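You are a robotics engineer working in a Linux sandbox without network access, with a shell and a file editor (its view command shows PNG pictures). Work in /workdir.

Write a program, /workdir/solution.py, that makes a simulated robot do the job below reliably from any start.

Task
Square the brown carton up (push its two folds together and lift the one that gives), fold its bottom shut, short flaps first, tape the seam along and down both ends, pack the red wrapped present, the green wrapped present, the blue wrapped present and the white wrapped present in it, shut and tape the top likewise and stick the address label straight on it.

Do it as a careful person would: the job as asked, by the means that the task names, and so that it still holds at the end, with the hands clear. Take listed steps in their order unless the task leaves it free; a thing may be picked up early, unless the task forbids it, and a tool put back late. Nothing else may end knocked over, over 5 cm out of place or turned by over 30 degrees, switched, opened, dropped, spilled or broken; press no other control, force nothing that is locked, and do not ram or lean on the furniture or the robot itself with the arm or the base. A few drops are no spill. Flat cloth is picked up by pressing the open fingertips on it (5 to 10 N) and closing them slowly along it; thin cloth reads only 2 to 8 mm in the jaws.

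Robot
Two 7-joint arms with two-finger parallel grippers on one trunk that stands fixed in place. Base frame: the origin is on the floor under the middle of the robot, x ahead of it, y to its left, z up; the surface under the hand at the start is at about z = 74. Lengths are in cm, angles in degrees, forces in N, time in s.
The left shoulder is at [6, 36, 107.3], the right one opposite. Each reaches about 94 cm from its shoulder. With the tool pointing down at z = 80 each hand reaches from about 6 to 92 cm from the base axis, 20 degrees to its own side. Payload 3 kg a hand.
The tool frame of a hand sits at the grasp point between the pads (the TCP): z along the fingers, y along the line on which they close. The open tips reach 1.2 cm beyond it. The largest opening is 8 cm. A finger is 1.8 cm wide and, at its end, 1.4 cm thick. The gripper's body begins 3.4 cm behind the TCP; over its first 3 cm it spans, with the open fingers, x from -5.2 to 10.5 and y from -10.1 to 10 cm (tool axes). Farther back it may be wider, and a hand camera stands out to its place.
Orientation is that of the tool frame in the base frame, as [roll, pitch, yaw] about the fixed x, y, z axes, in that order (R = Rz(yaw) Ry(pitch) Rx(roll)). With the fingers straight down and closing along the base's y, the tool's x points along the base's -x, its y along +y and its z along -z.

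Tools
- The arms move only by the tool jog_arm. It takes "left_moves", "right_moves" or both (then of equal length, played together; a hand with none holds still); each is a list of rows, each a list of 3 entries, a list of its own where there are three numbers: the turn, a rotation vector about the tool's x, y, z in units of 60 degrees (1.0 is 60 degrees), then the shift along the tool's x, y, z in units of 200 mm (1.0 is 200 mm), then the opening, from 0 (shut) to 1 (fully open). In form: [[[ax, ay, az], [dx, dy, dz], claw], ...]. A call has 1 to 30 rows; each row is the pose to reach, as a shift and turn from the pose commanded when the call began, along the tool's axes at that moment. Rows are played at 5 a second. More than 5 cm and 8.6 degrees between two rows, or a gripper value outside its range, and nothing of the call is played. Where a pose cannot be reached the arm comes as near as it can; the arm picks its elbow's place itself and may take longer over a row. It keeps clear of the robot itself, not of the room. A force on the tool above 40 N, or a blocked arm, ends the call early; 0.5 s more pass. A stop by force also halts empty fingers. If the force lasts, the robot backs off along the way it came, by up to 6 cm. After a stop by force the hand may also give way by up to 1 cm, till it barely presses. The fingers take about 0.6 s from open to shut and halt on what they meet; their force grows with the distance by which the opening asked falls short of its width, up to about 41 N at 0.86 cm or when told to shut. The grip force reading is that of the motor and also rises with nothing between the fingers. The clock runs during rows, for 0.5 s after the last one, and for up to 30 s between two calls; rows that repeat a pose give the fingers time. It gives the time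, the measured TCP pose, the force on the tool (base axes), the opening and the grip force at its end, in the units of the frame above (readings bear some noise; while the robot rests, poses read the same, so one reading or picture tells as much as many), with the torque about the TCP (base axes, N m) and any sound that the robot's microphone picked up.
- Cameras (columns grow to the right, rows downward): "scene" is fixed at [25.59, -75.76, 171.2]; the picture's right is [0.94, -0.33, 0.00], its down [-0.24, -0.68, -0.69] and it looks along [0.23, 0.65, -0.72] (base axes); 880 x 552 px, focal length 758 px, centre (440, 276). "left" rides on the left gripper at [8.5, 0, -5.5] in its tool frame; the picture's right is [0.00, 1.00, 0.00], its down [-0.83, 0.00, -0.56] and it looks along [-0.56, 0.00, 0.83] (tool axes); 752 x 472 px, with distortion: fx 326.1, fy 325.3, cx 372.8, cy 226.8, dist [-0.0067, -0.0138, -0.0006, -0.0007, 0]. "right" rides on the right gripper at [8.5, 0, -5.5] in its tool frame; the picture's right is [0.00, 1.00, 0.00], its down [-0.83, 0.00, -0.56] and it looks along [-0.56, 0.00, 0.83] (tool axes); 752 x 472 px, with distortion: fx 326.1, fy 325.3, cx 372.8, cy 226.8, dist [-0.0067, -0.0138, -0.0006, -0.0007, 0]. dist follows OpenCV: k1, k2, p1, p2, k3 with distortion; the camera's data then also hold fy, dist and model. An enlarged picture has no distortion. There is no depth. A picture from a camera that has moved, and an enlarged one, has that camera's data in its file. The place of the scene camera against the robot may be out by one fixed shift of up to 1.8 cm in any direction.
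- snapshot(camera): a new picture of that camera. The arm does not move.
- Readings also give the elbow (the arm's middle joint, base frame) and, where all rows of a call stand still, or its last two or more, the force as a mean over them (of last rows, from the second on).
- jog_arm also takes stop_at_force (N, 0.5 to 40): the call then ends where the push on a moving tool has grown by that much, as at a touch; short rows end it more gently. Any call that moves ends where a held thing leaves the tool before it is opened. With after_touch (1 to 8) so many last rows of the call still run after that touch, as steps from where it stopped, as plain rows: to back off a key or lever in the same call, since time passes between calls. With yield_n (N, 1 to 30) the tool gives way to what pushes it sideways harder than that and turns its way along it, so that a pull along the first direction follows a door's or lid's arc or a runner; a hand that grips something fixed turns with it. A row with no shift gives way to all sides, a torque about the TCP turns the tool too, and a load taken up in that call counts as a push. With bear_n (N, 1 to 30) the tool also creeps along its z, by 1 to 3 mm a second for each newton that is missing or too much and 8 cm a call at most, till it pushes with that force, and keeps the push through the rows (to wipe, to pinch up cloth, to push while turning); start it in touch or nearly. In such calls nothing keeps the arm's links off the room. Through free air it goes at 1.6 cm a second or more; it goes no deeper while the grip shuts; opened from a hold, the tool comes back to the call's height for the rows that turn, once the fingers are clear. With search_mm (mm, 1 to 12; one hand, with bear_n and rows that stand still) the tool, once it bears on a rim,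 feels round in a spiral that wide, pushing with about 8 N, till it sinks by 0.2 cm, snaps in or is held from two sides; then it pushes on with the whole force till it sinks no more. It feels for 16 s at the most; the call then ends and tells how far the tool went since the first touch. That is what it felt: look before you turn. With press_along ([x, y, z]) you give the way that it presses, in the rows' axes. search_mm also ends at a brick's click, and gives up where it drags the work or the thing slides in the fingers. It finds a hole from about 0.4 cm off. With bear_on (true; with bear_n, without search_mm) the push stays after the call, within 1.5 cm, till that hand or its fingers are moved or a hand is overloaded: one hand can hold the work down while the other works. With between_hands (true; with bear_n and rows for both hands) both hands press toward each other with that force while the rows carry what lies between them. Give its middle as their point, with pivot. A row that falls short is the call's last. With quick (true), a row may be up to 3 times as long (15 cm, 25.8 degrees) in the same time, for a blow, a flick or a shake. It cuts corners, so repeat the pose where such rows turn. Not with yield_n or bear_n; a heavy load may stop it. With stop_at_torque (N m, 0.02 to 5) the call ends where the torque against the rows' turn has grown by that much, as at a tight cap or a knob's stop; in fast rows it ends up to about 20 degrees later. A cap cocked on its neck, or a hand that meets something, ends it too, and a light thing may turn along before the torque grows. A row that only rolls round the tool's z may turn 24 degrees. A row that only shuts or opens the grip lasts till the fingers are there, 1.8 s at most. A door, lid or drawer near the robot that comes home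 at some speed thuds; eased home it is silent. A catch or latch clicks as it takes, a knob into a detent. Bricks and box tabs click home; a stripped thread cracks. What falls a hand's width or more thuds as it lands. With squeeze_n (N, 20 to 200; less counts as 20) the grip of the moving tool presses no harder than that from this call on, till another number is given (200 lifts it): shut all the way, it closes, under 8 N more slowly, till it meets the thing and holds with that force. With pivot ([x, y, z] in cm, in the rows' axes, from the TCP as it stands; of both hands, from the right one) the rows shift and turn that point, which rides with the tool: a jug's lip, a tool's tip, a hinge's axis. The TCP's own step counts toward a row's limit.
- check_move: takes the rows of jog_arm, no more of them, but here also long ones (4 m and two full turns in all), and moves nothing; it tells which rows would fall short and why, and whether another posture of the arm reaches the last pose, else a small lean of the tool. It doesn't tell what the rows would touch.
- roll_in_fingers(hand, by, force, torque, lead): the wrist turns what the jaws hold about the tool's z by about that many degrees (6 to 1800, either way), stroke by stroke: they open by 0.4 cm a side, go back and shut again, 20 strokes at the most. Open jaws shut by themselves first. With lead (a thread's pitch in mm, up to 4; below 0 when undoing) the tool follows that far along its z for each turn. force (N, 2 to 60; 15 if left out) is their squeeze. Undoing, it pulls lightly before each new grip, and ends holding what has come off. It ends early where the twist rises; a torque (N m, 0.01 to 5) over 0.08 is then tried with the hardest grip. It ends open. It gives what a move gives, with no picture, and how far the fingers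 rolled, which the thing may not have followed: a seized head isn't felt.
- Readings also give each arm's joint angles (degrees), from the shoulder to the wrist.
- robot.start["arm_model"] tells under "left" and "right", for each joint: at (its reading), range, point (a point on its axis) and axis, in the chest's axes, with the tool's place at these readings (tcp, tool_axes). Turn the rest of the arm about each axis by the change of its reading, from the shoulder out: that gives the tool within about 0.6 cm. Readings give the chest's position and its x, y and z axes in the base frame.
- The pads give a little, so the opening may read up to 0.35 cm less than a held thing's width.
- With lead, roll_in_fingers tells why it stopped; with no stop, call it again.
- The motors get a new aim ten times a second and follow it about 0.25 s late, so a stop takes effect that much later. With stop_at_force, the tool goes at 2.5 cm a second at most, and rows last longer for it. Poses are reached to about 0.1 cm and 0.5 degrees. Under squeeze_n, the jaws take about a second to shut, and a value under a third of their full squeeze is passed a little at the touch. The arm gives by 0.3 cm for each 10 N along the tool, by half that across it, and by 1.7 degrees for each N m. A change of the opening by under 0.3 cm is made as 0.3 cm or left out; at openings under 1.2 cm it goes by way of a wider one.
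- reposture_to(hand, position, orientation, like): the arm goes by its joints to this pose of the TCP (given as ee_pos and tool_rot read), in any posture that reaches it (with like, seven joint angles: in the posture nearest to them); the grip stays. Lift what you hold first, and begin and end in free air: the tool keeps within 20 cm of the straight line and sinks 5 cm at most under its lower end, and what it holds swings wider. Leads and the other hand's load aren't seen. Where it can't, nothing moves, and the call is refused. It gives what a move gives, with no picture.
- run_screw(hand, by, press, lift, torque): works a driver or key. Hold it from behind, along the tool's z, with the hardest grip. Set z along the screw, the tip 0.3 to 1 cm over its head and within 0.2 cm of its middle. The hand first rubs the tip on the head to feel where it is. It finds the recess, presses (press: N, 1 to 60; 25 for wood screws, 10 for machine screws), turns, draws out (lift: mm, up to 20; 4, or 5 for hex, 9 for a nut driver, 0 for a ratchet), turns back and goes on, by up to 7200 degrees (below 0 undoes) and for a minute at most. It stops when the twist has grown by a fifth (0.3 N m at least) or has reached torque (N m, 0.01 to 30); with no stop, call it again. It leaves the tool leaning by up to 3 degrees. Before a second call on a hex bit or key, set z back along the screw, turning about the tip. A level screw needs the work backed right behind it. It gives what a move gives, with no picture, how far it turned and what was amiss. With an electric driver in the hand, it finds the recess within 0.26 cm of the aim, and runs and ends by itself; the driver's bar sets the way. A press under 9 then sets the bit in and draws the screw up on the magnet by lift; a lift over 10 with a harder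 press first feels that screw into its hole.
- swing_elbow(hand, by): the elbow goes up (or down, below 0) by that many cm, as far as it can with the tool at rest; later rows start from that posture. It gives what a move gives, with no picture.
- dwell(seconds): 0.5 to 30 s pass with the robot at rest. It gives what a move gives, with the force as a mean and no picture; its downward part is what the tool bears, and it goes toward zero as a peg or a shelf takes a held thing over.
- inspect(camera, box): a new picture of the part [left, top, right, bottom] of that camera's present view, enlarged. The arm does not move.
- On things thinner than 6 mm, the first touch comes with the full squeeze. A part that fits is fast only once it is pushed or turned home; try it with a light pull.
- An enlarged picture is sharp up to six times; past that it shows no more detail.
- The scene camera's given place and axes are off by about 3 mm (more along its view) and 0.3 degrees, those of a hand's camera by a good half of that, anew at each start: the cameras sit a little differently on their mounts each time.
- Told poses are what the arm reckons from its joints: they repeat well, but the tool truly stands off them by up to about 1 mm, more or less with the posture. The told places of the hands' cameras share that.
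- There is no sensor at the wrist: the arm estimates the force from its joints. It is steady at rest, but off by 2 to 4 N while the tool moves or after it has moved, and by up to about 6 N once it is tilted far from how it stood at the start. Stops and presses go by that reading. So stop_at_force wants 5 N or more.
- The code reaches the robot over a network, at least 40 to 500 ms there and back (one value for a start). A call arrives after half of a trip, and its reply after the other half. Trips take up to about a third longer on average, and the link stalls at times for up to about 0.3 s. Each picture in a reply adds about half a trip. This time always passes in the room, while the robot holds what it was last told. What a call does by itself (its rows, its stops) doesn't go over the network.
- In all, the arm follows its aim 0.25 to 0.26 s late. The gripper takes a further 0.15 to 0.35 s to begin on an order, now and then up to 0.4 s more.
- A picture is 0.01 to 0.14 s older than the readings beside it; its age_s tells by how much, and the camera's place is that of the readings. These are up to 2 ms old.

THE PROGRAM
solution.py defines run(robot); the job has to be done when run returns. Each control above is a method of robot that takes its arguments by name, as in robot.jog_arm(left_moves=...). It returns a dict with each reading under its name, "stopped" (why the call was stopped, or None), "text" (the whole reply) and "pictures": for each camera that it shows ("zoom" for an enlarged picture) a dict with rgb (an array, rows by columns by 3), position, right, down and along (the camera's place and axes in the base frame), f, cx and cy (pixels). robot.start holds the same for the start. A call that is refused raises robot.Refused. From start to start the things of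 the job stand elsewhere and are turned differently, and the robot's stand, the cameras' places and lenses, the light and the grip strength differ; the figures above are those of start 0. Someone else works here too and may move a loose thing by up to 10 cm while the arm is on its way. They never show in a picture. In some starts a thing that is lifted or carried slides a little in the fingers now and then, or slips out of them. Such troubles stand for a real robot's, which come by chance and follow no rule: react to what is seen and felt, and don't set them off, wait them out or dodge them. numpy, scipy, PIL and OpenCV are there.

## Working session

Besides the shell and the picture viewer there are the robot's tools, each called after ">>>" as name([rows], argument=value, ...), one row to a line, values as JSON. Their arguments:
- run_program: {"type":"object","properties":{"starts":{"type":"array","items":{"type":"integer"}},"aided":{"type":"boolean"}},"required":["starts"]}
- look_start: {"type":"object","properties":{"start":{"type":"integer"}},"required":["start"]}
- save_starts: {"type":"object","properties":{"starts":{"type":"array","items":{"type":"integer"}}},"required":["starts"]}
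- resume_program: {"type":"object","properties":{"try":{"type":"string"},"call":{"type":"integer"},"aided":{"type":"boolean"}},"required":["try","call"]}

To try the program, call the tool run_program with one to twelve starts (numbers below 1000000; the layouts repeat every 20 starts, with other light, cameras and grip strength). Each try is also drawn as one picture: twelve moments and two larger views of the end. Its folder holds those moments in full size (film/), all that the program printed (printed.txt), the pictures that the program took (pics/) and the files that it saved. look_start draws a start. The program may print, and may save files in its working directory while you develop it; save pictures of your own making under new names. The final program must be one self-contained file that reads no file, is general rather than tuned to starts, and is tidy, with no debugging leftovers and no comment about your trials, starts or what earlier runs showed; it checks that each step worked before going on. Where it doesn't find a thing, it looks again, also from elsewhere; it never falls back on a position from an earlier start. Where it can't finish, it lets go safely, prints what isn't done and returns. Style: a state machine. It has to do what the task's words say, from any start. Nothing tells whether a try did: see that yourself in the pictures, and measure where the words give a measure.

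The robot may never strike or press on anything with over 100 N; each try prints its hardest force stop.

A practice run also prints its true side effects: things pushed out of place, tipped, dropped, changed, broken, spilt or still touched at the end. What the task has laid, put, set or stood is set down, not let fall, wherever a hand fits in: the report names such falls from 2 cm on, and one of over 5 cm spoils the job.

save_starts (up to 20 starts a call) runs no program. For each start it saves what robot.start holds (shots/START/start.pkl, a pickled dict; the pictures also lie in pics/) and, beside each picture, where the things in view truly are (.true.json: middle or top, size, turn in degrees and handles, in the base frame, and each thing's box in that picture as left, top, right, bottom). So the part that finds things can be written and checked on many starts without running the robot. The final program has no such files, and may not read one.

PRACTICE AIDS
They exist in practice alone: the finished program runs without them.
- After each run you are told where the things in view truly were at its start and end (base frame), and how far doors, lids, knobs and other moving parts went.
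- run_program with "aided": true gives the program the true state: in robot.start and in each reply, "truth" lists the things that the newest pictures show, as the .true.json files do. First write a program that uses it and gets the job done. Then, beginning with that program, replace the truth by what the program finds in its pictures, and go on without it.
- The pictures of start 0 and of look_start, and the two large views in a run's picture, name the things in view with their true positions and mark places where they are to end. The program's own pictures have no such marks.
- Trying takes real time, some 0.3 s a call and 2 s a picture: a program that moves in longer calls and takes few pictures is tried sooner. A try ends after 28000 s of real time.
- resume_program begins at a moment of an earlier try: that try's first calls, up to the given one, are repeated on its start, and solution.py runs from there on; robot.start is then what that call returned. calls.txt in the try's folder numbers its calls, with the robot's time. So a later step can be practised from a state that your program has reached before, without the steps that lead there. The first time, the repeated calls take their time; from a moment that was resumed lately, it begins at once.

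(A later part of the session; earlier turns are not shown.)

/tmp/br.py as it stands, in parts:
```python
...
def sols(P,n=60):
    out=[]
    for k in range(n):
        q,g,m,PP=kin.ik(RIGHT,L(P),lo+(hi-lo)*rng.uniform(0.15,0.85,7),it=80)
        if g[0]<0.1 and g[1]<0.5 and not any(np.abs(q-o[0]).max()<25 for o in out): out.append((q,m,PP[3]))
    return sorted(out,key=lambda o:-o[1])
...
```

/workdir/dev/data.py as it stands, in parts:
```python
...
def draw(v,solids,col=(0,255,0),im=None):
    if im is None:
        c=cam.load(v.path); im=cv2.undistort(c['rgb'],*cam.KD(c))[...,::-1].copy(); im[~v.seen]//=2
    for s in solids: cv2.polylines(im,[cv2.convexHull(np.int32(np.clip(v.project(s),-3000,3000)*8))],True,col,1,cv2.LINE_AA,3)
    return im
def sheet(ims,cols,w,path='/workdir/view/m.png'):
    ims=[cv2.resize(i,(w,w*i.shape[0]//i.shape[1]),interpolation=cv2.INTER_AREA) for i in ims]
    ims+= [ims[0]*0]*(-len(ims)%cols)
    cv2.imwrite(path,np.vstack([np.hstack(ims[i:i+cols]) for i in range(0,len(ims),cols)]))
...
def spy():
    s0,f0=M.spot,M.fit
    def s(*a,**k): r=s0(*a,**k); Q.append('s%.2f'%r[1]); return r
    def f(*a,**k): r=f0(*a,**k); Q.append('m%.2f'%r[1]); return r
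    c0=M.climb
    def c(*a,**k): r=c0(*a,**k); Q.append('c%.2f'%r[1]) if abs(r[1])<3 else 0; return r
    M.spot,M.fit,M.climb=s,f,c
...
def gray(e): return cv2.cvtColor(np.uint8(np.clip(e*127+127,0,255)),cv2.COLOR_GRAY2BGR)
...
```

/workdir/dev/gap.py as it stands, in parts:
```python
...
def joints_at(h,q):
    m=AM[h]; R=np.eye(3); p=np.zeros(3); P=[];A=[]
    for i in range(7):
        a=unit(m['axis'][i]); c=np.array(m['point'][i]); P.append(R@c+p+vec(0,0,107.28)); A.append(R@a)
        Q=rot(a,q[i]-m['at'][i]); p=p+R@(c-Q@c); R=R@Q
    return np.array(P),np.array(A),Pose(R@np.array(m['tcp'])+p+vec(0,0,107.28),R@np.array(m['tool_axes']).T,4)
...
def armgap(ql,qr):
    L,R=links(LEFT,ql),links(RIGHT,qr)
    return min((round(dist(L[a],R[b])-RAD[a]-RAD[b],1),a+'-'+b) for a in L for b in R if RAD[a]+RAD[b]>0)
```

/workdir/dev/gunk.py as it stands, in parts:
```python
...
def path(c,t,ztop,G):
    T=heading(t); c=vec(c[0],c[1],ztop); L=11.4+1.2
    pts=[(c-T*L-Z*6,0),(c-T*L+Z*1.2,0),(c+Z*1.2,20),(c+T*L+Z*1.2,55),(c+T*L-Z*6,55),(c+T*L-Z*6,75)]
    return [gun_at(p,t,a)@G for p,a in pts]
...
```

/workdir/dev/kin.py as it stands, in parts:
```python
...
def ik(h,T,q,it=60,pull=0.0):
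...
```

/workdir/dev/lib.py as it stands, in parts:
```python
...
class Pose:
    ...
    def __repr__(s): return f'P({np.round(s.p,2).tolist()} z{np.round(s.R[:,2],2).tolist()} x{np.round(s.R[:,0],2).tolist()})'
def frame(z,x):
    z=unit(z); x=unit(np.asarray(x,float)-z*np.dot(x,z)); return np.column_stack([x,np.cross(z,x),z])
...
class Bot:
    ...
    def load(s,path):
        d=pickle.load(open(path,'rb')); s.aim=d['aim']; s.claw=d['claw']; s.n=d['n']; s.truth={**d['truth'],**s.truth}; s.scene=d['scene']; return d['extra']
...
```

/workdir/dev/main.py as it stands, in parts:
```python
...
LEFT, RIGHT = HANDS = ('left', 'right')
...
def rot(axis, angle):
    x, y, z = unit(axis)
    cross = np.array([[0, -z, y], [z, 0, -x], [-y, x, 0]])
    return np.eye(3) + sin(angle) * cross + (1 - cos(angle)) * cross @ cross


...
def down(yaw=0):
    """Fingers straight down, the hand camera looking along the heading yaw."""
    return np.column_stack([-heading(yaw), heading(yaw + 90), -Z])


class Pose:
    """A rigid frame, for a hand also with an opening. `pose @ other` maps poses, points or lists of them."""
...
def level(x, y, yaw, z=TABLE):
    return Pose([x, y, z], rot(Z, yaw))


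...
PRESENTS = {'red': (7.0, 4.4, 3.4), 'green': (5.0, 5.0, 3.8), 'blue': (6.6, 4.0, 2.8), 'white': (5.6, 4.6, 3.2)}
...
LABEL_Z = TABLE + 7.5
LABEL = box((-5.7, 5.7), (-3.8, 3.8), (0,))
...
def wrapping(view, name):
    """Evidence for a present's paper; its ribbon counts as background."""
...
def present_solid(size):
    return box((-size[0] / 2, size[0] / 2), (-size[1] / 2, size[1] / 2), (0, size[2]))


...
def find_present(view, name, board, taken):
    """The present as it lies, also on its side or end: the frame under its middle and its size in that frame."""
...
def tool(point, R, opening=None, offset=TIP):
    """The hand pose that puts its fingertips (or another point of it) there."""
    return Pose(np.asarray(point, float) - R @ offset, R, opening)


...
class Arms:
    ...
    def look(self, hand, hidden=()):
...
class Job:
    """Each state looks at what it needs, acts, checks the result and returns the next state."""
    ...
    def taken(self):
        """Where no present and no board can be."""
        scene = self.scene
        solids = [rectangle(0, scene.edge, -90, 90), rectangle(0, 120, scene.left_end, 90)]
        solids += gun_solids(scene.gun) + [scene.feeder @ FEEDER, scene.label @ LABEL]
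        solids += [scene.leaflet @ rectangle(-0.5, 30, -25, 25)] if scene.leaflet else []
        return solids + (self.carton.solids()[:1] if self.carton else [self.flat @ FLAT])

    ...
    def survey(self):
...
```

View /workdir/runs/061_start123/film.png

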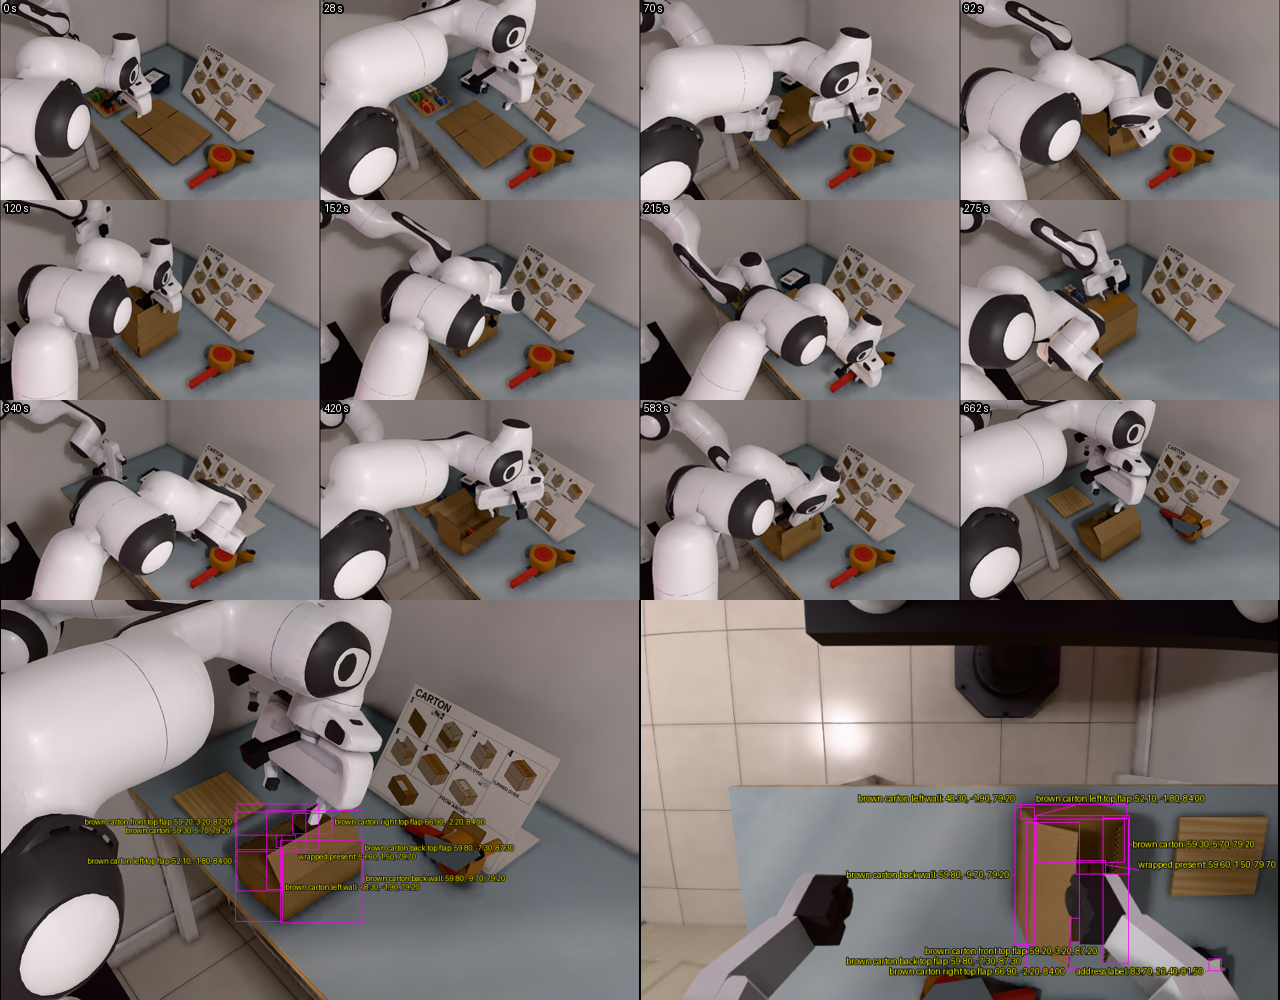

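```bash
cd /workdir; f(){ grep -n "take_label\|stick_label" runs/061_start$1/log.txt | grep -v "^[0-9]*:==" | cut -d: -f2- | cut -c1-$2 | sed -n "$3"; }; echo 116; f 116 200 '5,14p'; echo 117; f 117 190 '2,10p'; echo 126; f 126 190 '5,10p'; echo 119;  f 119 190 '5,10p'; echo 125; grep -A6 "^#3[01] " runs/061_start125/log.txt | cut -c1-250 | head -8
```

```text
116
#337 t706  take_label:1591 | l[59.1,25.8,92.4] F[-1,0,1] o4.5 g0 q[12,10,-11,140,-71,-4,-22]
#338 t709  take_label:1592 | l[60.6,25.6,82.8] F[-3,-3,-1] o4.5 g0 q[-3,27,6,122,-129,1,35]
#339 t711  take_label:1593 | l[60.6,25.6,83.6] F[-7,1,12] o0.62 g29 q[-4,26,8,122,-130,2,36]
#340 t716  take_label:1594 | l[62.2,25.5,95.4] F[-2,0,-1] o0.04 g29 q[57,29,-62,116,-117,-28,39]
#341 t719  stick_label:1600 | l[55.8,4.2,98.7] F[-3,-2,0] o0.03 g29 q[96,51,-76,100,-149,-33,119] left hand out of reach, approached as far as the arm can:row 10 (row 10: joint 6, 7 at its end (1 is a
117
#324 t684  take_label:1583 | l[55.6,27.9,98.4] F[-1,1,1] o7.98 g0 q[6,-1,4,134,0,47,-40]
#325 snapshot left take_label:1584
#326 snapshot right carton_stayed:1115 take_label:1590
#327 t687  take_label:1591 | l[53.3,27.5,92.5] F[0,-1,0] o4.48 g0 q[-2,1,5,148,-86,6,7]
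#328 t690  take_label:1592 | l[54.7,27.8,82.8] F[-1,-2,0] o4.48 g0 q[-4,19,8,136,-122,11,43]
#329 t691  take_label:1593 | l[54.2,27.7,82.7] F[0,-1,0] o0.92 g0 q[-4,18,9,137,-122,11,44] stopped in row 1 (left hand): the force on the tool passed its limit at 40 N (the readings are fro
#335 t702  stand_by:1111 take_label:1581 | r[43.3,-44.0,112.0] F[1,0,-1] o7.96 g0 q[9,-33,-18,142,-10,70,-68]
#336 t705  take_label:1583 | l[55.6,28.0,98.4] F[0,0,1] o8.0 g0 q[12,-1,-3,134,0,48,-40]
#337 snapshot left take_label:1584
126
#332 t750  take_label:1591 | l[59.1,24.1,92.5] F[-1,0,2] o4.48 g0 q[-6,9,14,138,-75,12,0]
#333 t753  take_label:1592 | l[60.5,24.3,82.8] F[0,0,2] o4.48 g0 q[-3,25,11,128,-103,14,27]
#334 t754  take_label:1593 | l[60.4,24.2,83.2] F[-4,-1,9] o0.54 g21 q[-3,24,11,128,-103,14,27]
#335 t756  take_label:1594 | l[61.0,24.4,85.2] F[1,0,4] o0.03 g20 q[-4,22,11,129,-99,13,22] stopped in row 6 (left hand): the force on the tool passed its limit at 40 N (the readings are fro
#341 t767  stand_by:1111 take_label:1581 | r[46.0,-42.0,112.0] F[-1,2,-1] o8.0 g0 q[18,-30,-23,138,-12,70,-63]
#342 t770  take_label:1583 | l[61.4,24.6,98.5] F[1,0,2] o8.0 g0 q[-2,9,14,121,-2,50,-35]
119
#334 t680  take_label:1591 | l[61.2,22.5,92.5] F[0,-1,-1] o4.44 g0 q[16,12,-7,141,-33,-6,-59]
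#335 t682  take_label:1592 | l[62.6,22.2,82.8] F[0,1,0] o4.44 g0 q[28,31,-20,135,-29,-19,-58]
#336 t684  take_label:1593 | l[62.8,22.2,83.9] F[-1,1,18] o0.45 g38 q[29,30,-21,136,-28,-20,-58]
#337 t689  take_label:1594 | l[64.1,22.0,95.5] F[0,0,-2] o0.03 g38 q[0,12,9,136,-27,1,-65]
#338 t694  stick_label:1600 | l[43.7,-17.8,101.3] F[1,0,0] o0.03 g39 q[66,25,1,99,-55,71,28]
#339 t695  stick_label:1601 | l[43.8,-18.0,94.3] F[0,0,-2] o0.03 g38 q[66,31,0,100,-57,67,34]
125
#30 t66  views_across:1094 stand_up:1207 | l[44.4,-0.8,114.1] F[-2,0,-1] o8.0 g0 q[2,-7,40,114,5,71,-25] | r[44.3,-24.4,114.0] F[-1,2,0] o8.0 g0 q[-10,-31,23,136,12,73,-59]
#31 snapshot left views_across:1096 stand_up:1207
#32 snapshot right views_across:1096 stand_up:1207
==  #32 find_lying_carton  [47.9,-5.2,-78.6,64.5] [48.2,-5.3,74.2]-79.0 th64
#33 t71  stand_up:1214 | l[32.6,-15.1,100.0] F[1,-2,0] o4.99 g0 q[18,17,58,120,-62,67,31] | r[48.3,-46.4,112.0] F[-1,2,0] o8.0 g0 q[-19,-22,5,134,2,68,-80]
#34 t72  stand_up:1215 | l[32.8,-15.1,95.1] F[-3,-1,-2] o4.99 g0 q[27,24,52,120,-76,73,43] left hand out of reach, approached as far as the arm can:row 3 (row 3: the arm would meet the other arm; short by 0.8 cm and 2.0 degrees)
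== #34 ['stand_up:1215'] left hand out of reach, approached as far as the arm can:row 3 (row 3: the arm would meet the other arm; short by 0.8 cm and 2.0 degrees)
== TROUBLE #34 stand_up left hand out of reach, approached as far as the arm can
```

```bash
cd /workdir; for s in 107 109 111 112 113 114; do grep "take_label" runs/060_start$s/log.txt | grep -v "^==\|snapshot" | tail -3 | cut -c1-110; done; grep -n "def at_label" -A4 runs/060_start107/main_used.py; grep -n "at_label(" runs/060_start107/main_used.py; cat dev/kin.py; cat dev/gap.py | head -40
```

```text
#328 t696  take_label:1575 | l[70.1,19.3,82.8] F[1,-2,3] o4.47 g0 q[20,38,-11,104,-118,2,40]
#329 t697  take_label:1577 | l[70.1,19.3,83.4] F[-6,0,11] o0.47 g22 q[19,37,-10,105,-119,3,41]
#330 t702  take_label:1578 | l[71.8,19.3,94.2] F[2,-1,2] o0.03 g21 q[19,26,-10,108,-121,5,41]
#340 t734  take_label:1575 | l[72.6,19.1,82.8] F[0,1,-2] o4.45 g0 q[23,40,-14,105,-90,8,23]
#341 t735  take_label:1577 | l[72.7,19.1,83.5] F[-2,4,11] o0.41 g30 q[23,39,-14,105,-92,8,25]
#342 t740  take_label:1578 | l[74.2,19.4,94.2] F[0,2,-1] o0.03 g30 q[26,28,-16,108,-96,12,26]
#321 t665  take_label:1575 | l[60.9,20.6,82.8] F[1,0,0] o4.52 g0 q[11,27,1,121,-142,10,59]
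#322 t666  take_label:1577 | l[61.0,20.6,83.3] F[2,1,8] o0.37 g37 q[11,26,2,122,-143,10,59]
#323 t671  take_label:1578 | l[62.6,20.4,94.3] F[1,0,-2] o0.03 g36 q[10,13,2,126,-138,10,54]
#333 t694  take_label:1575 | l[65.5,19.4,82.8] F[1,0,0] o4.47 g0 q[59,46,-49,128,-33,-25,-23]
#334 t696  take_label:1577 | l[65.5,19.4,83.5] F[0,0,14] o0.43 g31 q[60,47,-50,129,-32,-26,-23]
#335 t701  take_label:1578 | l[67.1,19.5,94.2] F[0,-1,1] o0.03 g23 q[72,40,-64,133,-30,-25,-26]
#348 t726  take_label:1575 | l[62.3,28.4,82.8] F[2,0,-2] o4.45 g0 q[-23,36,32,140,13,-32,-121]
#349 t728  take_label:1577 | l[62.4,28.2,83.5] F[-2,-2,12] o0.47 g30 q[-24,36,33,141,12,-33,-121]
#350 t729  take_label:1578 | l[62.8,28.1,84.2] F[12,-6,2] o0.08 g30 q[-15,33,21,141,0,-34,-107] left hand out 
#327 t714  take_label:1575 | l[66.9,29.4,82.8] F[4,0,1] o4.45 g0 q[-9,33,10,114,-137,8,45]
#328 t716  take_label:1577 | l[66.9,29.4,83.8] F[-4,0,17] o0.27 g45 q[-9,31,11,114,-138,9,46]
#329 t721  take_label:1578 | l[68.6,29.5,94.3] F[0,1,-1] o0.03 g39 q[-12,20,15,117,-138,8,47]
780:def at_label(inward, rise, pitch, opening):
781-    """In the label's frame, with the fingertips this far past its free end."""
782-    return tool([LABEL[0, 0] + inward, 0, rise], rot(Y, pitch - 90) @ down(-90), opening)
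783-
784-
780:def at_label(inward, rise, pitch, opening):
1574:        arms.move(left=label @ at_label(0, 10, 50, 4.5))
1575:        arms.move(left=label @ [at_label(0.5, 3, 50, 4.5), at_label(0.7, 0.4, 50, 4.5), at_label(1.2, 0.4, 50, 4.5)],
1578:        arms.move(left=label @ [at_label(1.5, 2.5, 45, 0), at_label(2.5, 6, 40, 0), at_label(3, 12, 40, 0)], step=0.6)
from lib import *
import pickle
M=pickle.load(open('/workdir/shots/0/start.pkl','rb'))['arm_model']
CH=vec(0,0,107.28)
def rod(a,t):
    K=np.array([[0,-a[2],a[1]],[a[2],0,-a[0]],[-a[1],a[0],0]]); return np.eye(3)+np.sin(t)*K+(1-np.cos(t))*K@K
def fk(h,q):
    m=M[h]; R=np.eye(3); p=np.zeros(3); A=[];P=[]
    for i in range(7):
        a=unit(m['axis'][i]); c=np.array(m['point'][i]); A.append(R@a); P.append(R@c+p+CH)
        Q=rod(a,np.radians(q[i]-m['at'][i])); p=p+R@(c-Q@c); R=R@Q
    return Pose(R@np.array(m['tcp'])+p+CH,R@np.array(m['tool_axes']).T),np.array(A),np.array(P)
def ik(h,T,q,it=60,pull=0.0):
    q=np.array(q,float); lo,hi=np.array(M[h]['range']).T; mid=(lo+hi)/2; half=(hi-lo)/2
    for k in range(it):
        F,A,P=fk(h,q); e=np.r_[(T.p-F.p)/20,np.radians(rotvec(T.R@F.R.T))]
        if np.abs(e).max()<2e-4 and k>2: break
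        J=np.vstack([np.cross(A,F.p-P).T/20,A.T])
        u=(q-mid)/half; w=1/(1+ 30*np.abs(u)**8); Jw=J*w
        Ji=Jw.T@np.linalg.inv(Jw@J.T+1e-4*np.eye(6))
        g=-0.05*np.sign(u)*np.abs(u)**7*(k<it-15)
        d=Ji@e+(np.eye(7)-Ji@J)@g; d*=min(1,0.25/max(np.abs(d).max(),1e-9))
        q=np.clip(q+np.degrees(d),lo,hi)
    F,_,P=fk(h,q); return q,F.gap(T),np.min(np.minimum(q-lo,hi-q)),P
def follow(h,poses,q=None,verbose=True):
    q=np.array(M[h]['at']) if q is None else q; cur=fk(h,q)[0]; worst=(0,0,999)
    for T in poses:
        d,a=cur.gap(T); n=int(max(1,d/5,a/10)); w=[0,0,999]
        for k in range(1,n+1):
            q,g,m,P=ik(h,cur.toward(T,k/n),q); w=[max(w[0],g[0]),max(w[1],g[1]),min(w[2],m)]
        cur=T; worst=(max(worst[0],w[0]),max(worst[1],w[1]),min(worst[2],w[2]))
        if verbose: print(h[0],T,np.round(q).astype(int).tolist(),'err %.1f %.1f margin %.0f'%tuple(w),'elbow',P[3].round().tolist(),'wrist',P[5].round().tolist())
    return q,worst
from main import *
from scipy.optimize import nnls
NAMES='f1 f2 body box cam wrist'.split()
def dist(A,B):
    D=(A[:,None]-B[None]).reshape(-1,3)
    w,_=nnls(np.vstack([D.T,1e3*np.ones(len(D))]),vec(0,0,0,1e3),maxiter=3000); return np.linalg.norm(w@D/w.sum())
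def gap(L,R,limit=6):
    best=(limit,'')
    for a,A in zip(NAMES,hand_at(L)):
        for b,B in zip(NAMES,hand_at(R)):
            ca,cb=A.mean(0),B.mean(0); u=unit(cb-ca)
            if (B@u).min()-(A@u).max()>best[0]: continue
            d=dist(A[::2] if a=='wrist' else A,B[::2] if b=='wrist' else B)
            if d<best[0]: best=(round(d,1),a+'-'+b)
    return best
import pickle
AM=pickle.load(open('/workdir/shots/0/start.pkl','rb'))['arm_model']
def joints_at(h,q):
    m=AM[h]; R=np.eye(3); p=np.zeros(3); P=[];A=[]
    for i in range(7):
        a=unit(m['axis'][i]); c=np.array(m['point'][i]); P.append(R@c+p+vec(0,0,107.28)); A.append(R@a)
        Q=rot(a,q[i]-m['at'][i]); p=p+R@(c-Q@c); R=R@Q
    return np.array(P),np.array(A),Pose(R@np.array(m['tcp'])+p+vec(0,0,107.28),R@np.array(m['tool_axes']).T,4)
def links(h,q):
    P,A,T=joints_at(h,q); z=T.R[:,2]
    return dict(upper=np.array([P[1],P[3]]),fore=np.array([P[3],P[5]-20*A[4]*np.sign(A[4]@(P[5]-P[3])),P[5]]),j6=np.array([P[5]-4*A[5],P[5]+4*A[5],T.p-21*z]),j7=np.array([T.p-26*z,T.p-14*z]),cam=hand_at(T)[4],body=hand_at(T)[2])
RAD=dict(upper=6.5,fore=6,j6=5,j7=4.5,cam=0,body=0)
def armgap(ql,qr):
    L,R=links(LEFT,ql),links(RIGHT,qr)
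    return min((round(dist(L[a],R[b])-RAD[a]-RAD[b],1),a+'-'+b) for a in L for b in R if RAD[a]+RAD[b]>0)
```

```bash
cd /workdir; cat > /tmp/k1.py <<'E'
import sys; sys.path.insert(0,'/workdir/dev')
from data import survey
from kin import ik,fk,M
from main import *
import kin
labs=[(T['address label']['centre'],T['address label']['yaw']) for n,ps,T in survey()]
labs.sort(key=lambda l:l[0][0])
def at(inward,rise,p): return tool([LABEL[0,0]+inward,0,rise],rot(Y,p-90)@down(-90),4)
rng=np.random.default_rng(0)
for c,yaw in [labs[i] for i in (0,1,3,6,10,15,19)]:
    L=level(*c[:2],yaw+90,LABEL_Z); T=L@at(1,-1,45); T=kin.Pose(T.p,T.R); sols=[]
    for k in range(120):
        q0=[rng.uniform(-90,90),rng.uniform(0,70),rng.uniform(-90,90),120,rng.uniform(-160,160),rng.uniform(-30,60),rng.uniform(-180,100)]
        q,g,m,P=ik('left',T,q0,40)
        if g[0]<0.1 and g[1]<1 and q[1]>0 and q[5]>15 and P[3][2]>110: sols.append((P[3][1],P[3][2],m,q))
    sols.sort(key=lambda s:s[0]); print(c,yaw); last=-99
    for y,z,m,q in sols:
        if y>last+6 and y<50: print('   elbow y%.0f z%.0f margin %.0f'%(y,z,m),q.round().astype(int).tolist()); last=y
E
python3 /tmp/k1.py
```

```text
[59.6, 28.8, 81.5] -80.0
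   elbow y4 z112 margin 20 [103, 76, -65, 141, 144, 28, -149]
   elbow y28 z134 margin 14 [36, 21, -24, 138, -150, 21, 85]
   elbow y34 z135 margin 20 [2, 19, 8, 140, -144, 27, 70]
   elbow y41 z134 margin 23 [-30, 23, 37, 142, -141, 34, 57]
[64.3, 25.5, 81.5] -106.0
   elbow y4 z111 margin 17 [94, 78, -70, 140, 147, 54, -176]
   elbow y26 z132 margin 0 [39, 27, -26, 131, 157, 22, 119]
   elbow y49 z129 margin 0 [-45, 38, 47, 129, -164, 19, 42]
[65.4, 24.5, 81.5] -90.0
   elbow y4 z110 margin 20 [97, 79, -67, 133, 142, 35, -155]
   elbow y31 z132 margin 8 [15, 26, -3, 127, -156, 18, 76]
   elbow y38 z132 margin 16 [-14, 28, 24, 129, -148, 24, 57]
   elbow y46 z129 margin 21 [-40, 37, 48, 132, -143, 33, 39]
[66.6, 20.1, 81.5] -93.0
   elbow y5 z116 margin 21 [92, 68, -63, 126, 143, 26, -166]
   elbow y32 z131 margin 15 [9, 28, 5, 123, -149, 18, 66]
   elbow y38 z131 margin 21 [-16, 31, 29, 126, -143, 25, 50]
   elbow y45 z128 margin 24 [-34, 39, 46, 128, -140, 32, 36]
[70.4, 24.5, 81.5] -90.0
   elbow y5 z113 margin 25 [86, 73, -64, 122, 139, 29, -162]
   elbow y36 z130 margin 18 [-6, 32, 15, 119, -146, 18, 56]
   elbow y43 z129 margin 24 [-27, 37, 35, 121, -140, 25, 40]
   elbow y49 z126 margin 26 [-42, 45, 50, 124, -138, 33, 27]
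[73.9, 22.5, 81.5] -91.0
   elbow y9 z117 margin 27 [74, 63, -56, 112, 137, 19, -171]
   elbow y36 z128 margin 24 [-3, 36, 13, 111, -140, 16, 50]
   elbow y43 z126 margin 29 [-25, 42, 35, 114, -135, 24, 33]
[83.7, 26.4, 81.5] -79.0
   elbow y40 z122 margin 50 [-15, 49, 25, 96, -114, 24, 21]
   elbow y49 z117 margin 37 [-36, 62, 52, 99, -124, 41, 9]
```

```bash
cd /workdir; cat > /tmp/k2.py <<'E'
import sys; sys.path.insert(0,'/workdir/dev')
from gap import *
ql=[27,24,52,120,-76,73,43]; qr=[-19,-22,5,134,2,68,-80]
np.set_printoptions(precision=1,suppress=True)
for h,q in ((LEFT,ql),(RIGHT,qr)):
    P,A,T=joints_at(h,q); print(h,P.tolist().__repr__()[:0],P[[0,1,3,5,6]],T.p,T.R[:,2],A[0])
print(armgap(ql,qr))
E
python3 /tmp/k2.py; grep -v "^ #.*carton " runs/061_start125/brief.txt | cut -c1-250 | head -20; for s in 115 116 117 118 119 120 121 122 123 124 126; do grep "stand_up:1215" runs/061_start$s/log.txt | head -1| cut -c1-120; done
```

```text
left  [[  6.   36.  107.3]
 [  6.   36.  107.3]
 [ 18.6  22.3 134.1]
 [ 19.6 -11.3 113.7]
 [ 25.1 -17.  102.3]] [ 32.6 -15.6  95.8] [ 0.7  0.1 -0.6] [ 0.  0. -1.]
right  [[  6.  -36.  107.3]
 [  6.  -36.  107.3]
 [  2.3 -34.  139.7]
 [ 39.7 -43.8 132.9]
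 [ 48.1 -46.1 122.2]] [ 48.1 -46.  112.2] [-0.  0. -1.] [0. 0. 1.]
(np.float64(7.2), 'j7-upper')
>survey #0 t0 
 #3 find_gun  [60.8,-42.7,12.4] 
>slide_carton #3 t2 
#8 ['slide_carton:1175'] r[-6,0,18]
>square #12 t21 
#18 ['square:1192'] l[-7,18,6]
#19 ['square:1193'] l[-5,19,11] r[2,-19,-2]
>stand_up #23 t54 
#28 ['stand_up:1215'] left hand out of reach, approached as far as the arm can:row 3 (row 3: the arm would meet the other arm; short by 0.8 cm and 2.0 degrees)
TROUBLE #28 stand_up left hand out of reach, approached as far as the arm can
#29 ['let_go:1640'] left hand out of reach, approached as far as the arm can:row 1 (row 1: the arm would meet the other arm; short by 1.8 cm and 0.0 degrees)
>look_again #29 t64 
>stand_up #29 t64 
#34 ['stand_up:1215'] left hand out of reach, approached as far as the arm can:row 3 (row 3: the arm would meet the other arm; short by 0.8 cm and 2.0 degrees)
TROUBLE #34 stand_up left hand out of reach, approached as far as the arm can
#35 ['let_go:1640'] left hand out of reach, approached as far as the arm can:row 1 (row 1: the arm would meet the other arm; short by 1.8 cm and 0.0 degrees)
>look_again #35 t73 
>stand_up #35 t73 
#40 ['stand_up:1215'] left hand out of reach, approached as far as the arm can:row 3 (row 3: the arm would meet the other arm; short by 0.7 cm and 1.0 degrees)
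TROUBLE #40 stand_up left hand out of reach, approached as far as the arm can
#29 t66  stand_up:1215 | l[42.9,-5.5,88.1] F[3,0,0] o5.0 g0 q[-46,-68,107,141,-15,-2,12]
#38 t79  stand_up:1215 | l[41.5,-5.8,88.2] F[-4,-3,-1] o5.0 g0 q[-44,-66,105,142,-26,-1,21]
#29 t64  stand_up:1215 | l[39.3,-8.4,88.0] F[-1,0,0] o4.98 g0 q[-44,-59,110,134,-26,20,25]
#29 t70  stand_up:1215 | l[38.0,-4.5,88.2] F[0,-1,-1] o4.97 g0 q[26,19,40,140,-104,64,59]
#29 t62  stand_up:1215 | l[43.4,-8.4,88.3] F[1,0,-1] o5.0 g0 q[13,33,51,129,-110,73,51]
#57 t119  stand_up:1215 | l[44.5,-2.0,87.8] F[1,3,-4] o5.04 g0 q[-50,-72,108,148,-7,-22,1]
#39 t86  stand_up:1215 | l[34.1,-12.3,88.0] F[3,4,4] o5.0 g0 q[38,31,40,124,-90,79,56]
#29 t63  stand_up:1215 | l[39.1,-7.0,88.4] F[-2,1,-2] o5.0 g0 q[14,25,50,138,-112,66,55]
#31 t70  stand_up:1215 | l[55.4,0.1,88.0] F[-3,-2,0] o5.02 g0 q[3,29,41,128,-125,55,51]
#54 t112  stand_up:1215 | l[47.3,-11.1,88.3] F[-5,3,0] o4.98 g0 q[22,31,37,123,-116,59,49]
#37 t85  stand_up:1215 | l[38.1,-11.8,88.0] F[2,0,1] o4.99 g0 q[-46,-57,110,131,-36,16,29]
```

```bash
cd /workdir; for s in 115 118; do grep -v "^ #.*carton " runs/061_start$s/brief.txt | awk '/>pack/{p=1} p' | cut -c1-150 | head -22; done; grep "pack:" runs/061_start118/log.txt | grep -v "^==" | tail -4 | cut -c1-220;  grep -B1 -A3 "^#239" runs/061_start121/log.txt | cut -c1-260
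```

```text
>pack #142 t330 
 #146 find_present white NONE true[45.6,18.0,76.4]-34.0 tilt0
 #149 find_present green NONE true[50.8,24.6,76.7]-43.0 tilt0
 #149 find_present blue NONE true[37.8,24.3,76.2]-41.0 tilt0
 #149 find_present white NONE true[45.6,18.0,76.4]-34.0 tilt0
>pack #163 t371 
 #167 find_present white NONE true[45.6,18.0,76.4]-34.0 tilt0
 #170 find_present green NONE true[50.8,24.6,76.7]-43.0 tilt0
 #170 find_present blue NONE true[37.8,24.3,76.2]-41.0 tilt0
 #170 find_present white [45.2,17.8,143.0] err[-0.4,-0.2,-3.0] z76.4
 #175 find_present white NONE true[45.6,18.0,76.4]-34.0 tilt0
 #178 find_present green NONE true[50.8,24.6,76.7]-43.0 tilt0
 #178 find_present blue NONE true[37.8,24.3,76.2]-41.0 tilt0
 #178 find_present white [45.2,17.8,143.0] err[-0.4,-0.2,-3.0] z76.4
 #181 find_present white NONE true[45.6,18.0,76.4]-34.0 tilt0
 #181 find_present white NONE true[45.6,18.0,76.4]-34.0 tilt0
 #187 find_present green NONE true[50.8,24.6,76.7]-43.0 tilt0
 #187 find_present blue NONE true[37.8,24.3,76.2]-41.0 tilt0
 #190 find_present white NONE true[45.6,18.0,76.4]-34.0 tilt0
 #190 find_present white [45.4,18.7,147.0] err[-0.2,0.7,1.0] z76.4
 #193 find_present blue NONE true[37.8,24.3,76.2]-41.0 tilt0
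TROUBLE #193 pack the green present was not found
>pack #139 t329 
 #146 find_present green NONE true[41.9,34.4,76.7]84.0 tilt0
 #146 find_present blue NONE true[49.9,24.2,76.2]86.0 tilt0
>pack #160 t371 
 #164 find_present blue NONE true[49.9,24.2,76.2]86.0 tilt0
 #167 find_present blue NONE true[49.9,24.2,76.2]86.0 tilt0
>pack #180 t409 
TROUBLE #189 pack the hand met the blue present too early
>look_again #191 t431 
>pack #194 t434 
 #198 find_present white NONE true[50.3,34.2,76.4]93.0 tilt0
 #201 find_present white NONE true[50.3,34.2,76.4]93.0 tilt0
TROUBLE #203 pack the hand met the blue present too early
>look_again #205 t456 
>pack #208 t458 
 #212 find_present white NONE true[50.3,34.2,76.4]93.0 tilt0
 #215 find_present white [50.2,31.0,92.0] err[-0.1,-3.2,-1.0] z76.4
TROUBLE #217 pack the hand met the blue present too early
>look_again #219 t479 
END #219 t479 real1058 elbow38/59 margin(8, 'rJ4#103') done5
#214 t470  reach_for:1503 pack:1528 | l[49.8,25.5,80.9] F[1,0,0] o7.98 g0 q[-3,16,15,146,-12,18,-72]
#215 snapshot left reach_for:1504 pack:1528
#216 t472  pack:1534 | l[49.9,25.5,79.9] F[1,-1,-1] o5.96 g0 q[-3,18,14,146,-13,17,-71]
#217 t474  pack:1535 | l[49.9,25.4,77.6] F[-1,-1,-1] o5.57 g0 q[0,22,11,144,-16,14,-69] stopped in row 6 (left hand): the force on the tool changed by as much as was asked; the commanded pose now lies on the row's line
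== #239 gap 0.0 
#239 t506  pack:1540 | l[50.3,-7.1,99.0] F[-2,1,1] o4.59 g21 q[18,25,31,99,-17,71,-9] left hand out of reach, approached as far as the arm can:row 18 (row 18: the arm would meet the other arm; short by 3.4 cm and 3.0 degrees) armgap -0.7 j6-body
== #239 ['pack:1540'] left hand out of reach, approached as far as the arm can:row 18 (row 18: the arm would meet the other arm; short by 3.4 cm and 3.0 degrees) armgap -0.7 j6-body
== #240 gap 0.3 wrist-body
#240 t531  pack:1538 | l[44.0,30.2,77.5] F[0,0,2] o4.59 g21 q[-5,17,12,151,-22,23,-7] | r[43.3,-22.0,119.3] F[-1,0,2] o7.99 g0 q[13,-13,3,112,8,105,16] stopped in row 19 (left hand): the force on the tool changed by as much as was asked; the commanded pose now
```

```bash
cd /workdir; cat dev/data.py
```

```text
import glob, json, re, numpy as np, cam
def things(path):
    try: T=json.load(open(path.replace('.png','.true.json')))['things']
    except FileNotFoundError: return {}
    return {t['name']+(str(t['size'][0]) if t['name']=='wrapped present' else ''):t for t in T}
def survey():
    out=[]
    for d in sorted(glob.glob('/workdir/runs/04[123]_*')):
        n=int(d.split('start')[1])
        if n==21: continue
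        ps=sorted(glob.glob(d+'/pics/*.png')); T={}
        for p in ps+glob.glob(f'/workdir/shots/{n%20}/pics/*.png'): T={**things(p),**T}
        out.append((n,[p for p in ps if not p.split('/')[-1].startswith('000')],T))
    return sorted(out,key=lambda o:o[0]%20)
GUN={20:(58.5,-38.0,10),41:(55.8,-45.9,26),22:(60.8,-35.4,10),23:(69.9,-32.0,-6),25:(60.9,-42.9,13),26:(57.2,-46.2,25),28:(47.6,-45.4,9),30:(63.5,-43.0,10),31:(55.4,-42.8,5),33:(54.6,-33.0,29),34:(59.6,-40.8,-9),35:(50.7,-34.9,6),37:(42.6,-40.3,12),38:(53.5,-38.0,10)}
import main as M, cv2
def grow(s,m): c=s.mean(0); return s+m*np.sign(s-c)
CAMP=M.Pose([8.5,0,-5.5],np.column_stack([[0,1,0],[-0.8268,0,-0.5625],[-0.5625,0,0.8268]]))
def view(path,opening=8):
    c=cam.load(path); T=M.Pose(c['position'],np.column_stack([c['right'],c['down'],c['along']]))@CAMP.inv()
    v=M.View(c,[T@grow(s,0.25) for s in M.hand_solids(opening)[:3]]); v.tool=T; v.path=path; return v
def draw(v,solids,col=(0,255,0),im=None):
    if im is None:
        c=cam.load(v.path); im=cv2.undistort(c['rgb'],*cam.KD(c))[...,::-1].copy(); im[~v.seen]//=2
    for s in solids: cv2.polylines(im,[cv2.convexHull(np.int32(np.clip(v.project(s),-3000,3000)*8))],True,col,1,cv2.LINE_AA,3)
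    return im
def sheet(ims,cols,w,path='/workdir/view/m.png'):
    ims=[cv2.resize(i,(w,w*i.shape[0]//i.shape[1]),interpolation=cv2.INTER_AREA) for i in ims]
    ims+= [ims[0]*0]*(-len(ims)%cols)
    cv2.imwrite(path,np.vstack([np.hstack(ims[i:i+cols]) for i in range(0,len(ims),cols)]))
Q=[]
def spy():
    s0,f0=M.spot,M.fit
    def s(*a,**k): r=s0(*a,**k); Q.append('s%.2f'%r[1]); return r
    def f(*a,**k): r=f0(*a,**k); Q.append('m%.2f'%r[1]); return r
    c0=M.climb
    def c(*a,**k): r=c0(*a,**k); Q.append('c%.2f'%r[1]) if abs(r[1])<3 else 0; return r
    M.spot,M.fit,M.climb=s,f,c
def q(): r='['+' '.join(Q)+']'; Q.clear(); return r
def views(ps):
    V=[view(p) for p in ps]; tc=[V[0].table_colour(),V[1].table_colour()]
    for i,v in enumerate(V): v.balance(tc[i%2])
    return V
def gray(e): return cv2.cvtColor(np.uint8(np.clip(e*127+127,0,255)),cv2.COLOR_GRAY2BGR)
import pickle, os
def look(run,n):
    """The View of snapshot call n of that run, as the program had it."""
    d=pickle.load(open(f'{run}/look_{n}.pkl','rb')); h=d['hand']
    for p in sorted(glob.glob(f'{run}/pics/*_{h}.json')):
        if np.abs(np.array(json.load(open(p))['position'])-d['position']).max()<0.02 and int(os.path.basename(p)[:3])>=min(n,d.get('pic',n))*(not d.get('resumed')): break
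    else: return None
    o='left' if h=='right' else 'right'; p=p[:-4]+'png'
    v=M.View(cam.load(p),M.hand_at(d['pose'][h])[:3]+M.hand_at(d['pose'][o])+d['hidden']); v.balance(d['colour']); v.path=p; v.truth=d['truth']; return v
def fits(pattern):
    for f in sorted(glob.glob('/workdir/runs/'+pattern+'/fit_*.pkl'),key=lambda f:(os.path.dirname(f),int(f.split('_')[-1][:-4]))):
        d=pickle.load(open(f,'rb')); d['run']=os.path.dirname(f); d['tag']=f.split('/')[-2].replace('start','')+'#'+f.split('_')[-1][:-4]; yield d
def true_flaps(d):
    """true (long +1,-1, short +1,-1) upper flap angles in the fitted frame, and the true centre there"""
    T=d['truth']; K=d['got'].frame; end='bottom' if T['brown carton front bottom flap']['centre'][2]>T['brown carton front wall' if 'brown carton front wall' in T else 'brown carton']['centre'][2] else 'top'
    w={n:K.inv()@M.vec(*T['brown carton'+('' if n=='front' else f' {n} wall')]['centre']) for n in('front','back','left','right')}
    a=lambda n:T.get(f'brown carton {n} {end} flap',{}).get('now',np.nan)
    return [a(n) for n in sorted(('front','back'),key=lambda n:-w[n][1])]+[a(n) for n in sorted(('left','right'),key=lambda n:-w[n][0])],(w['front']+w['back'])/2
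```

```bash
cd /workdir; cat > /tmp/pv.py <<'E'
import sys; sys.path.insert(0,'/workdir/dev')
from data import *
from main import *
ims=[]
for run,n,name in (('115',170,'green'),('118',215,'blue')):
    v=look('/workdir/runs/061_start'+run,n)
    t=v.truth['wrapped present%.1f'%PRESENTS[name][0]]
    S=level(*t['centre'][:2],t['yaw'],74.8)@present_solid(PRESENTS[name])
    ims+=[draw(v,[S]),gray(wrapping(v,name)*v.seen)]
sheet(ims,2,700)
E
python3 /tmp/pv.py
```

```text
(no output)
```

View /workdir/view/m.png

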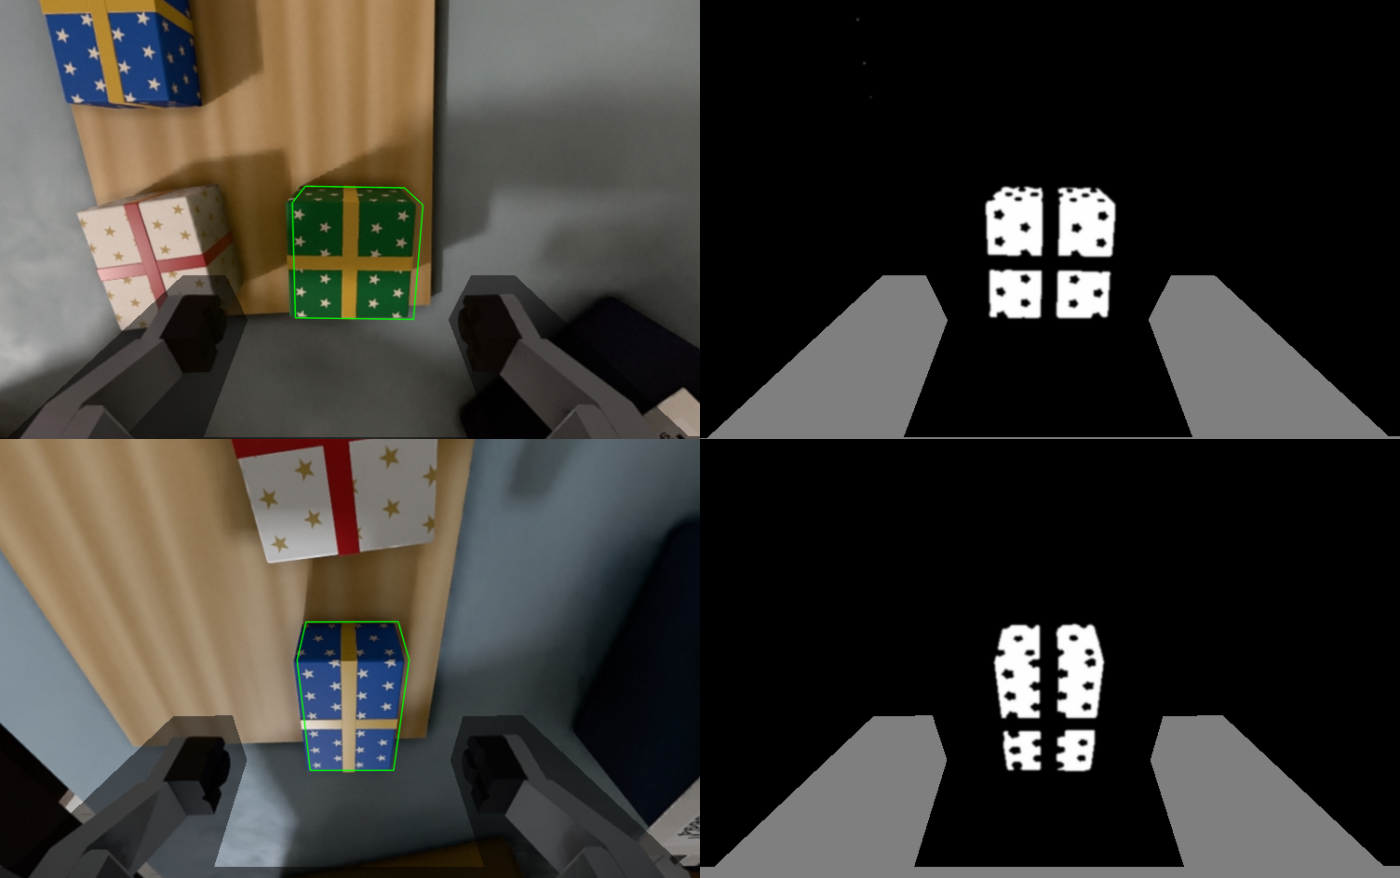

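```bash
cd /workdir; cat > /tmp/pv2.py <<'E'
import sys; sys.path.insert(0,'/workdir/dev')
from data import *
from main import *
run='/workdir/runs/061_start115'
d=pickle.load(open(glob.glob(run+'/state_163_*')[0],'rb')); job=Job.__new__(Job); job.__dict__.update(d['job']); sc=job.scene
print('board',sc.board.p,sc.board.yaw,'edge',sc.edge,sc.left_end,'label',sc.label.p,sc.label.yaw,'leaf',sc.leaflet.p,sc.leaflet.yaw)
spy()
for n in (167,170):
    v=look(run,n); r=find_present(v,'green',sc.board,job.taken()); print(r and (r.frame.p,r.frame.yaw,r.size),q())
    r=find_present(v,'green',sc.board,[]); print(r and (r.frame.p,r.frame.yaw,r.size),q())
print([s[:,:2].round().tolist() for s in job.taken()[-2:]])
E
python3 /tmp/pv2.py
```

```text
board [44.33333333 24.         74.        ] 140.0 edge 29.333333333333368 58.66666666666464 label [66.86584601 27.30425174 81.5       ] 5.458723624014373 leaf [75.66666667 -7.33333333 74.        ] 16.0
(array([50.59698856, 24.4096123 , 74.8       ]), np.float64(138.0), array([5. , 5. , 3.8])) [s0.48 c0.82 c0.82 c0.82]
(array([50.59698856, 24.4096123 , 74.8       ]), np.float64(138.0), array([5. , 5. , 3.8])) [s0.48 c0.82 c0.82 c0.82]
None [s0.46]
(array([50.61598138, 24.414079  , 74.8       ]), np.float64(137.0), array([5. , 5. , 3.8])) [s0.42 c0.85 c0.85 c0.85]
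[[[82.0, -32.0], [68.0, 17.0], [111.0, -23.0], [98.0, 25.0]], [[48.0, -18.0], [48.0, -18.0], [42.0, -4.0], [42.0, -4.0], [69.0, -11.0], [69.0, -11.0], [64.0, 4.0], [64.0, 4.0]]]
```

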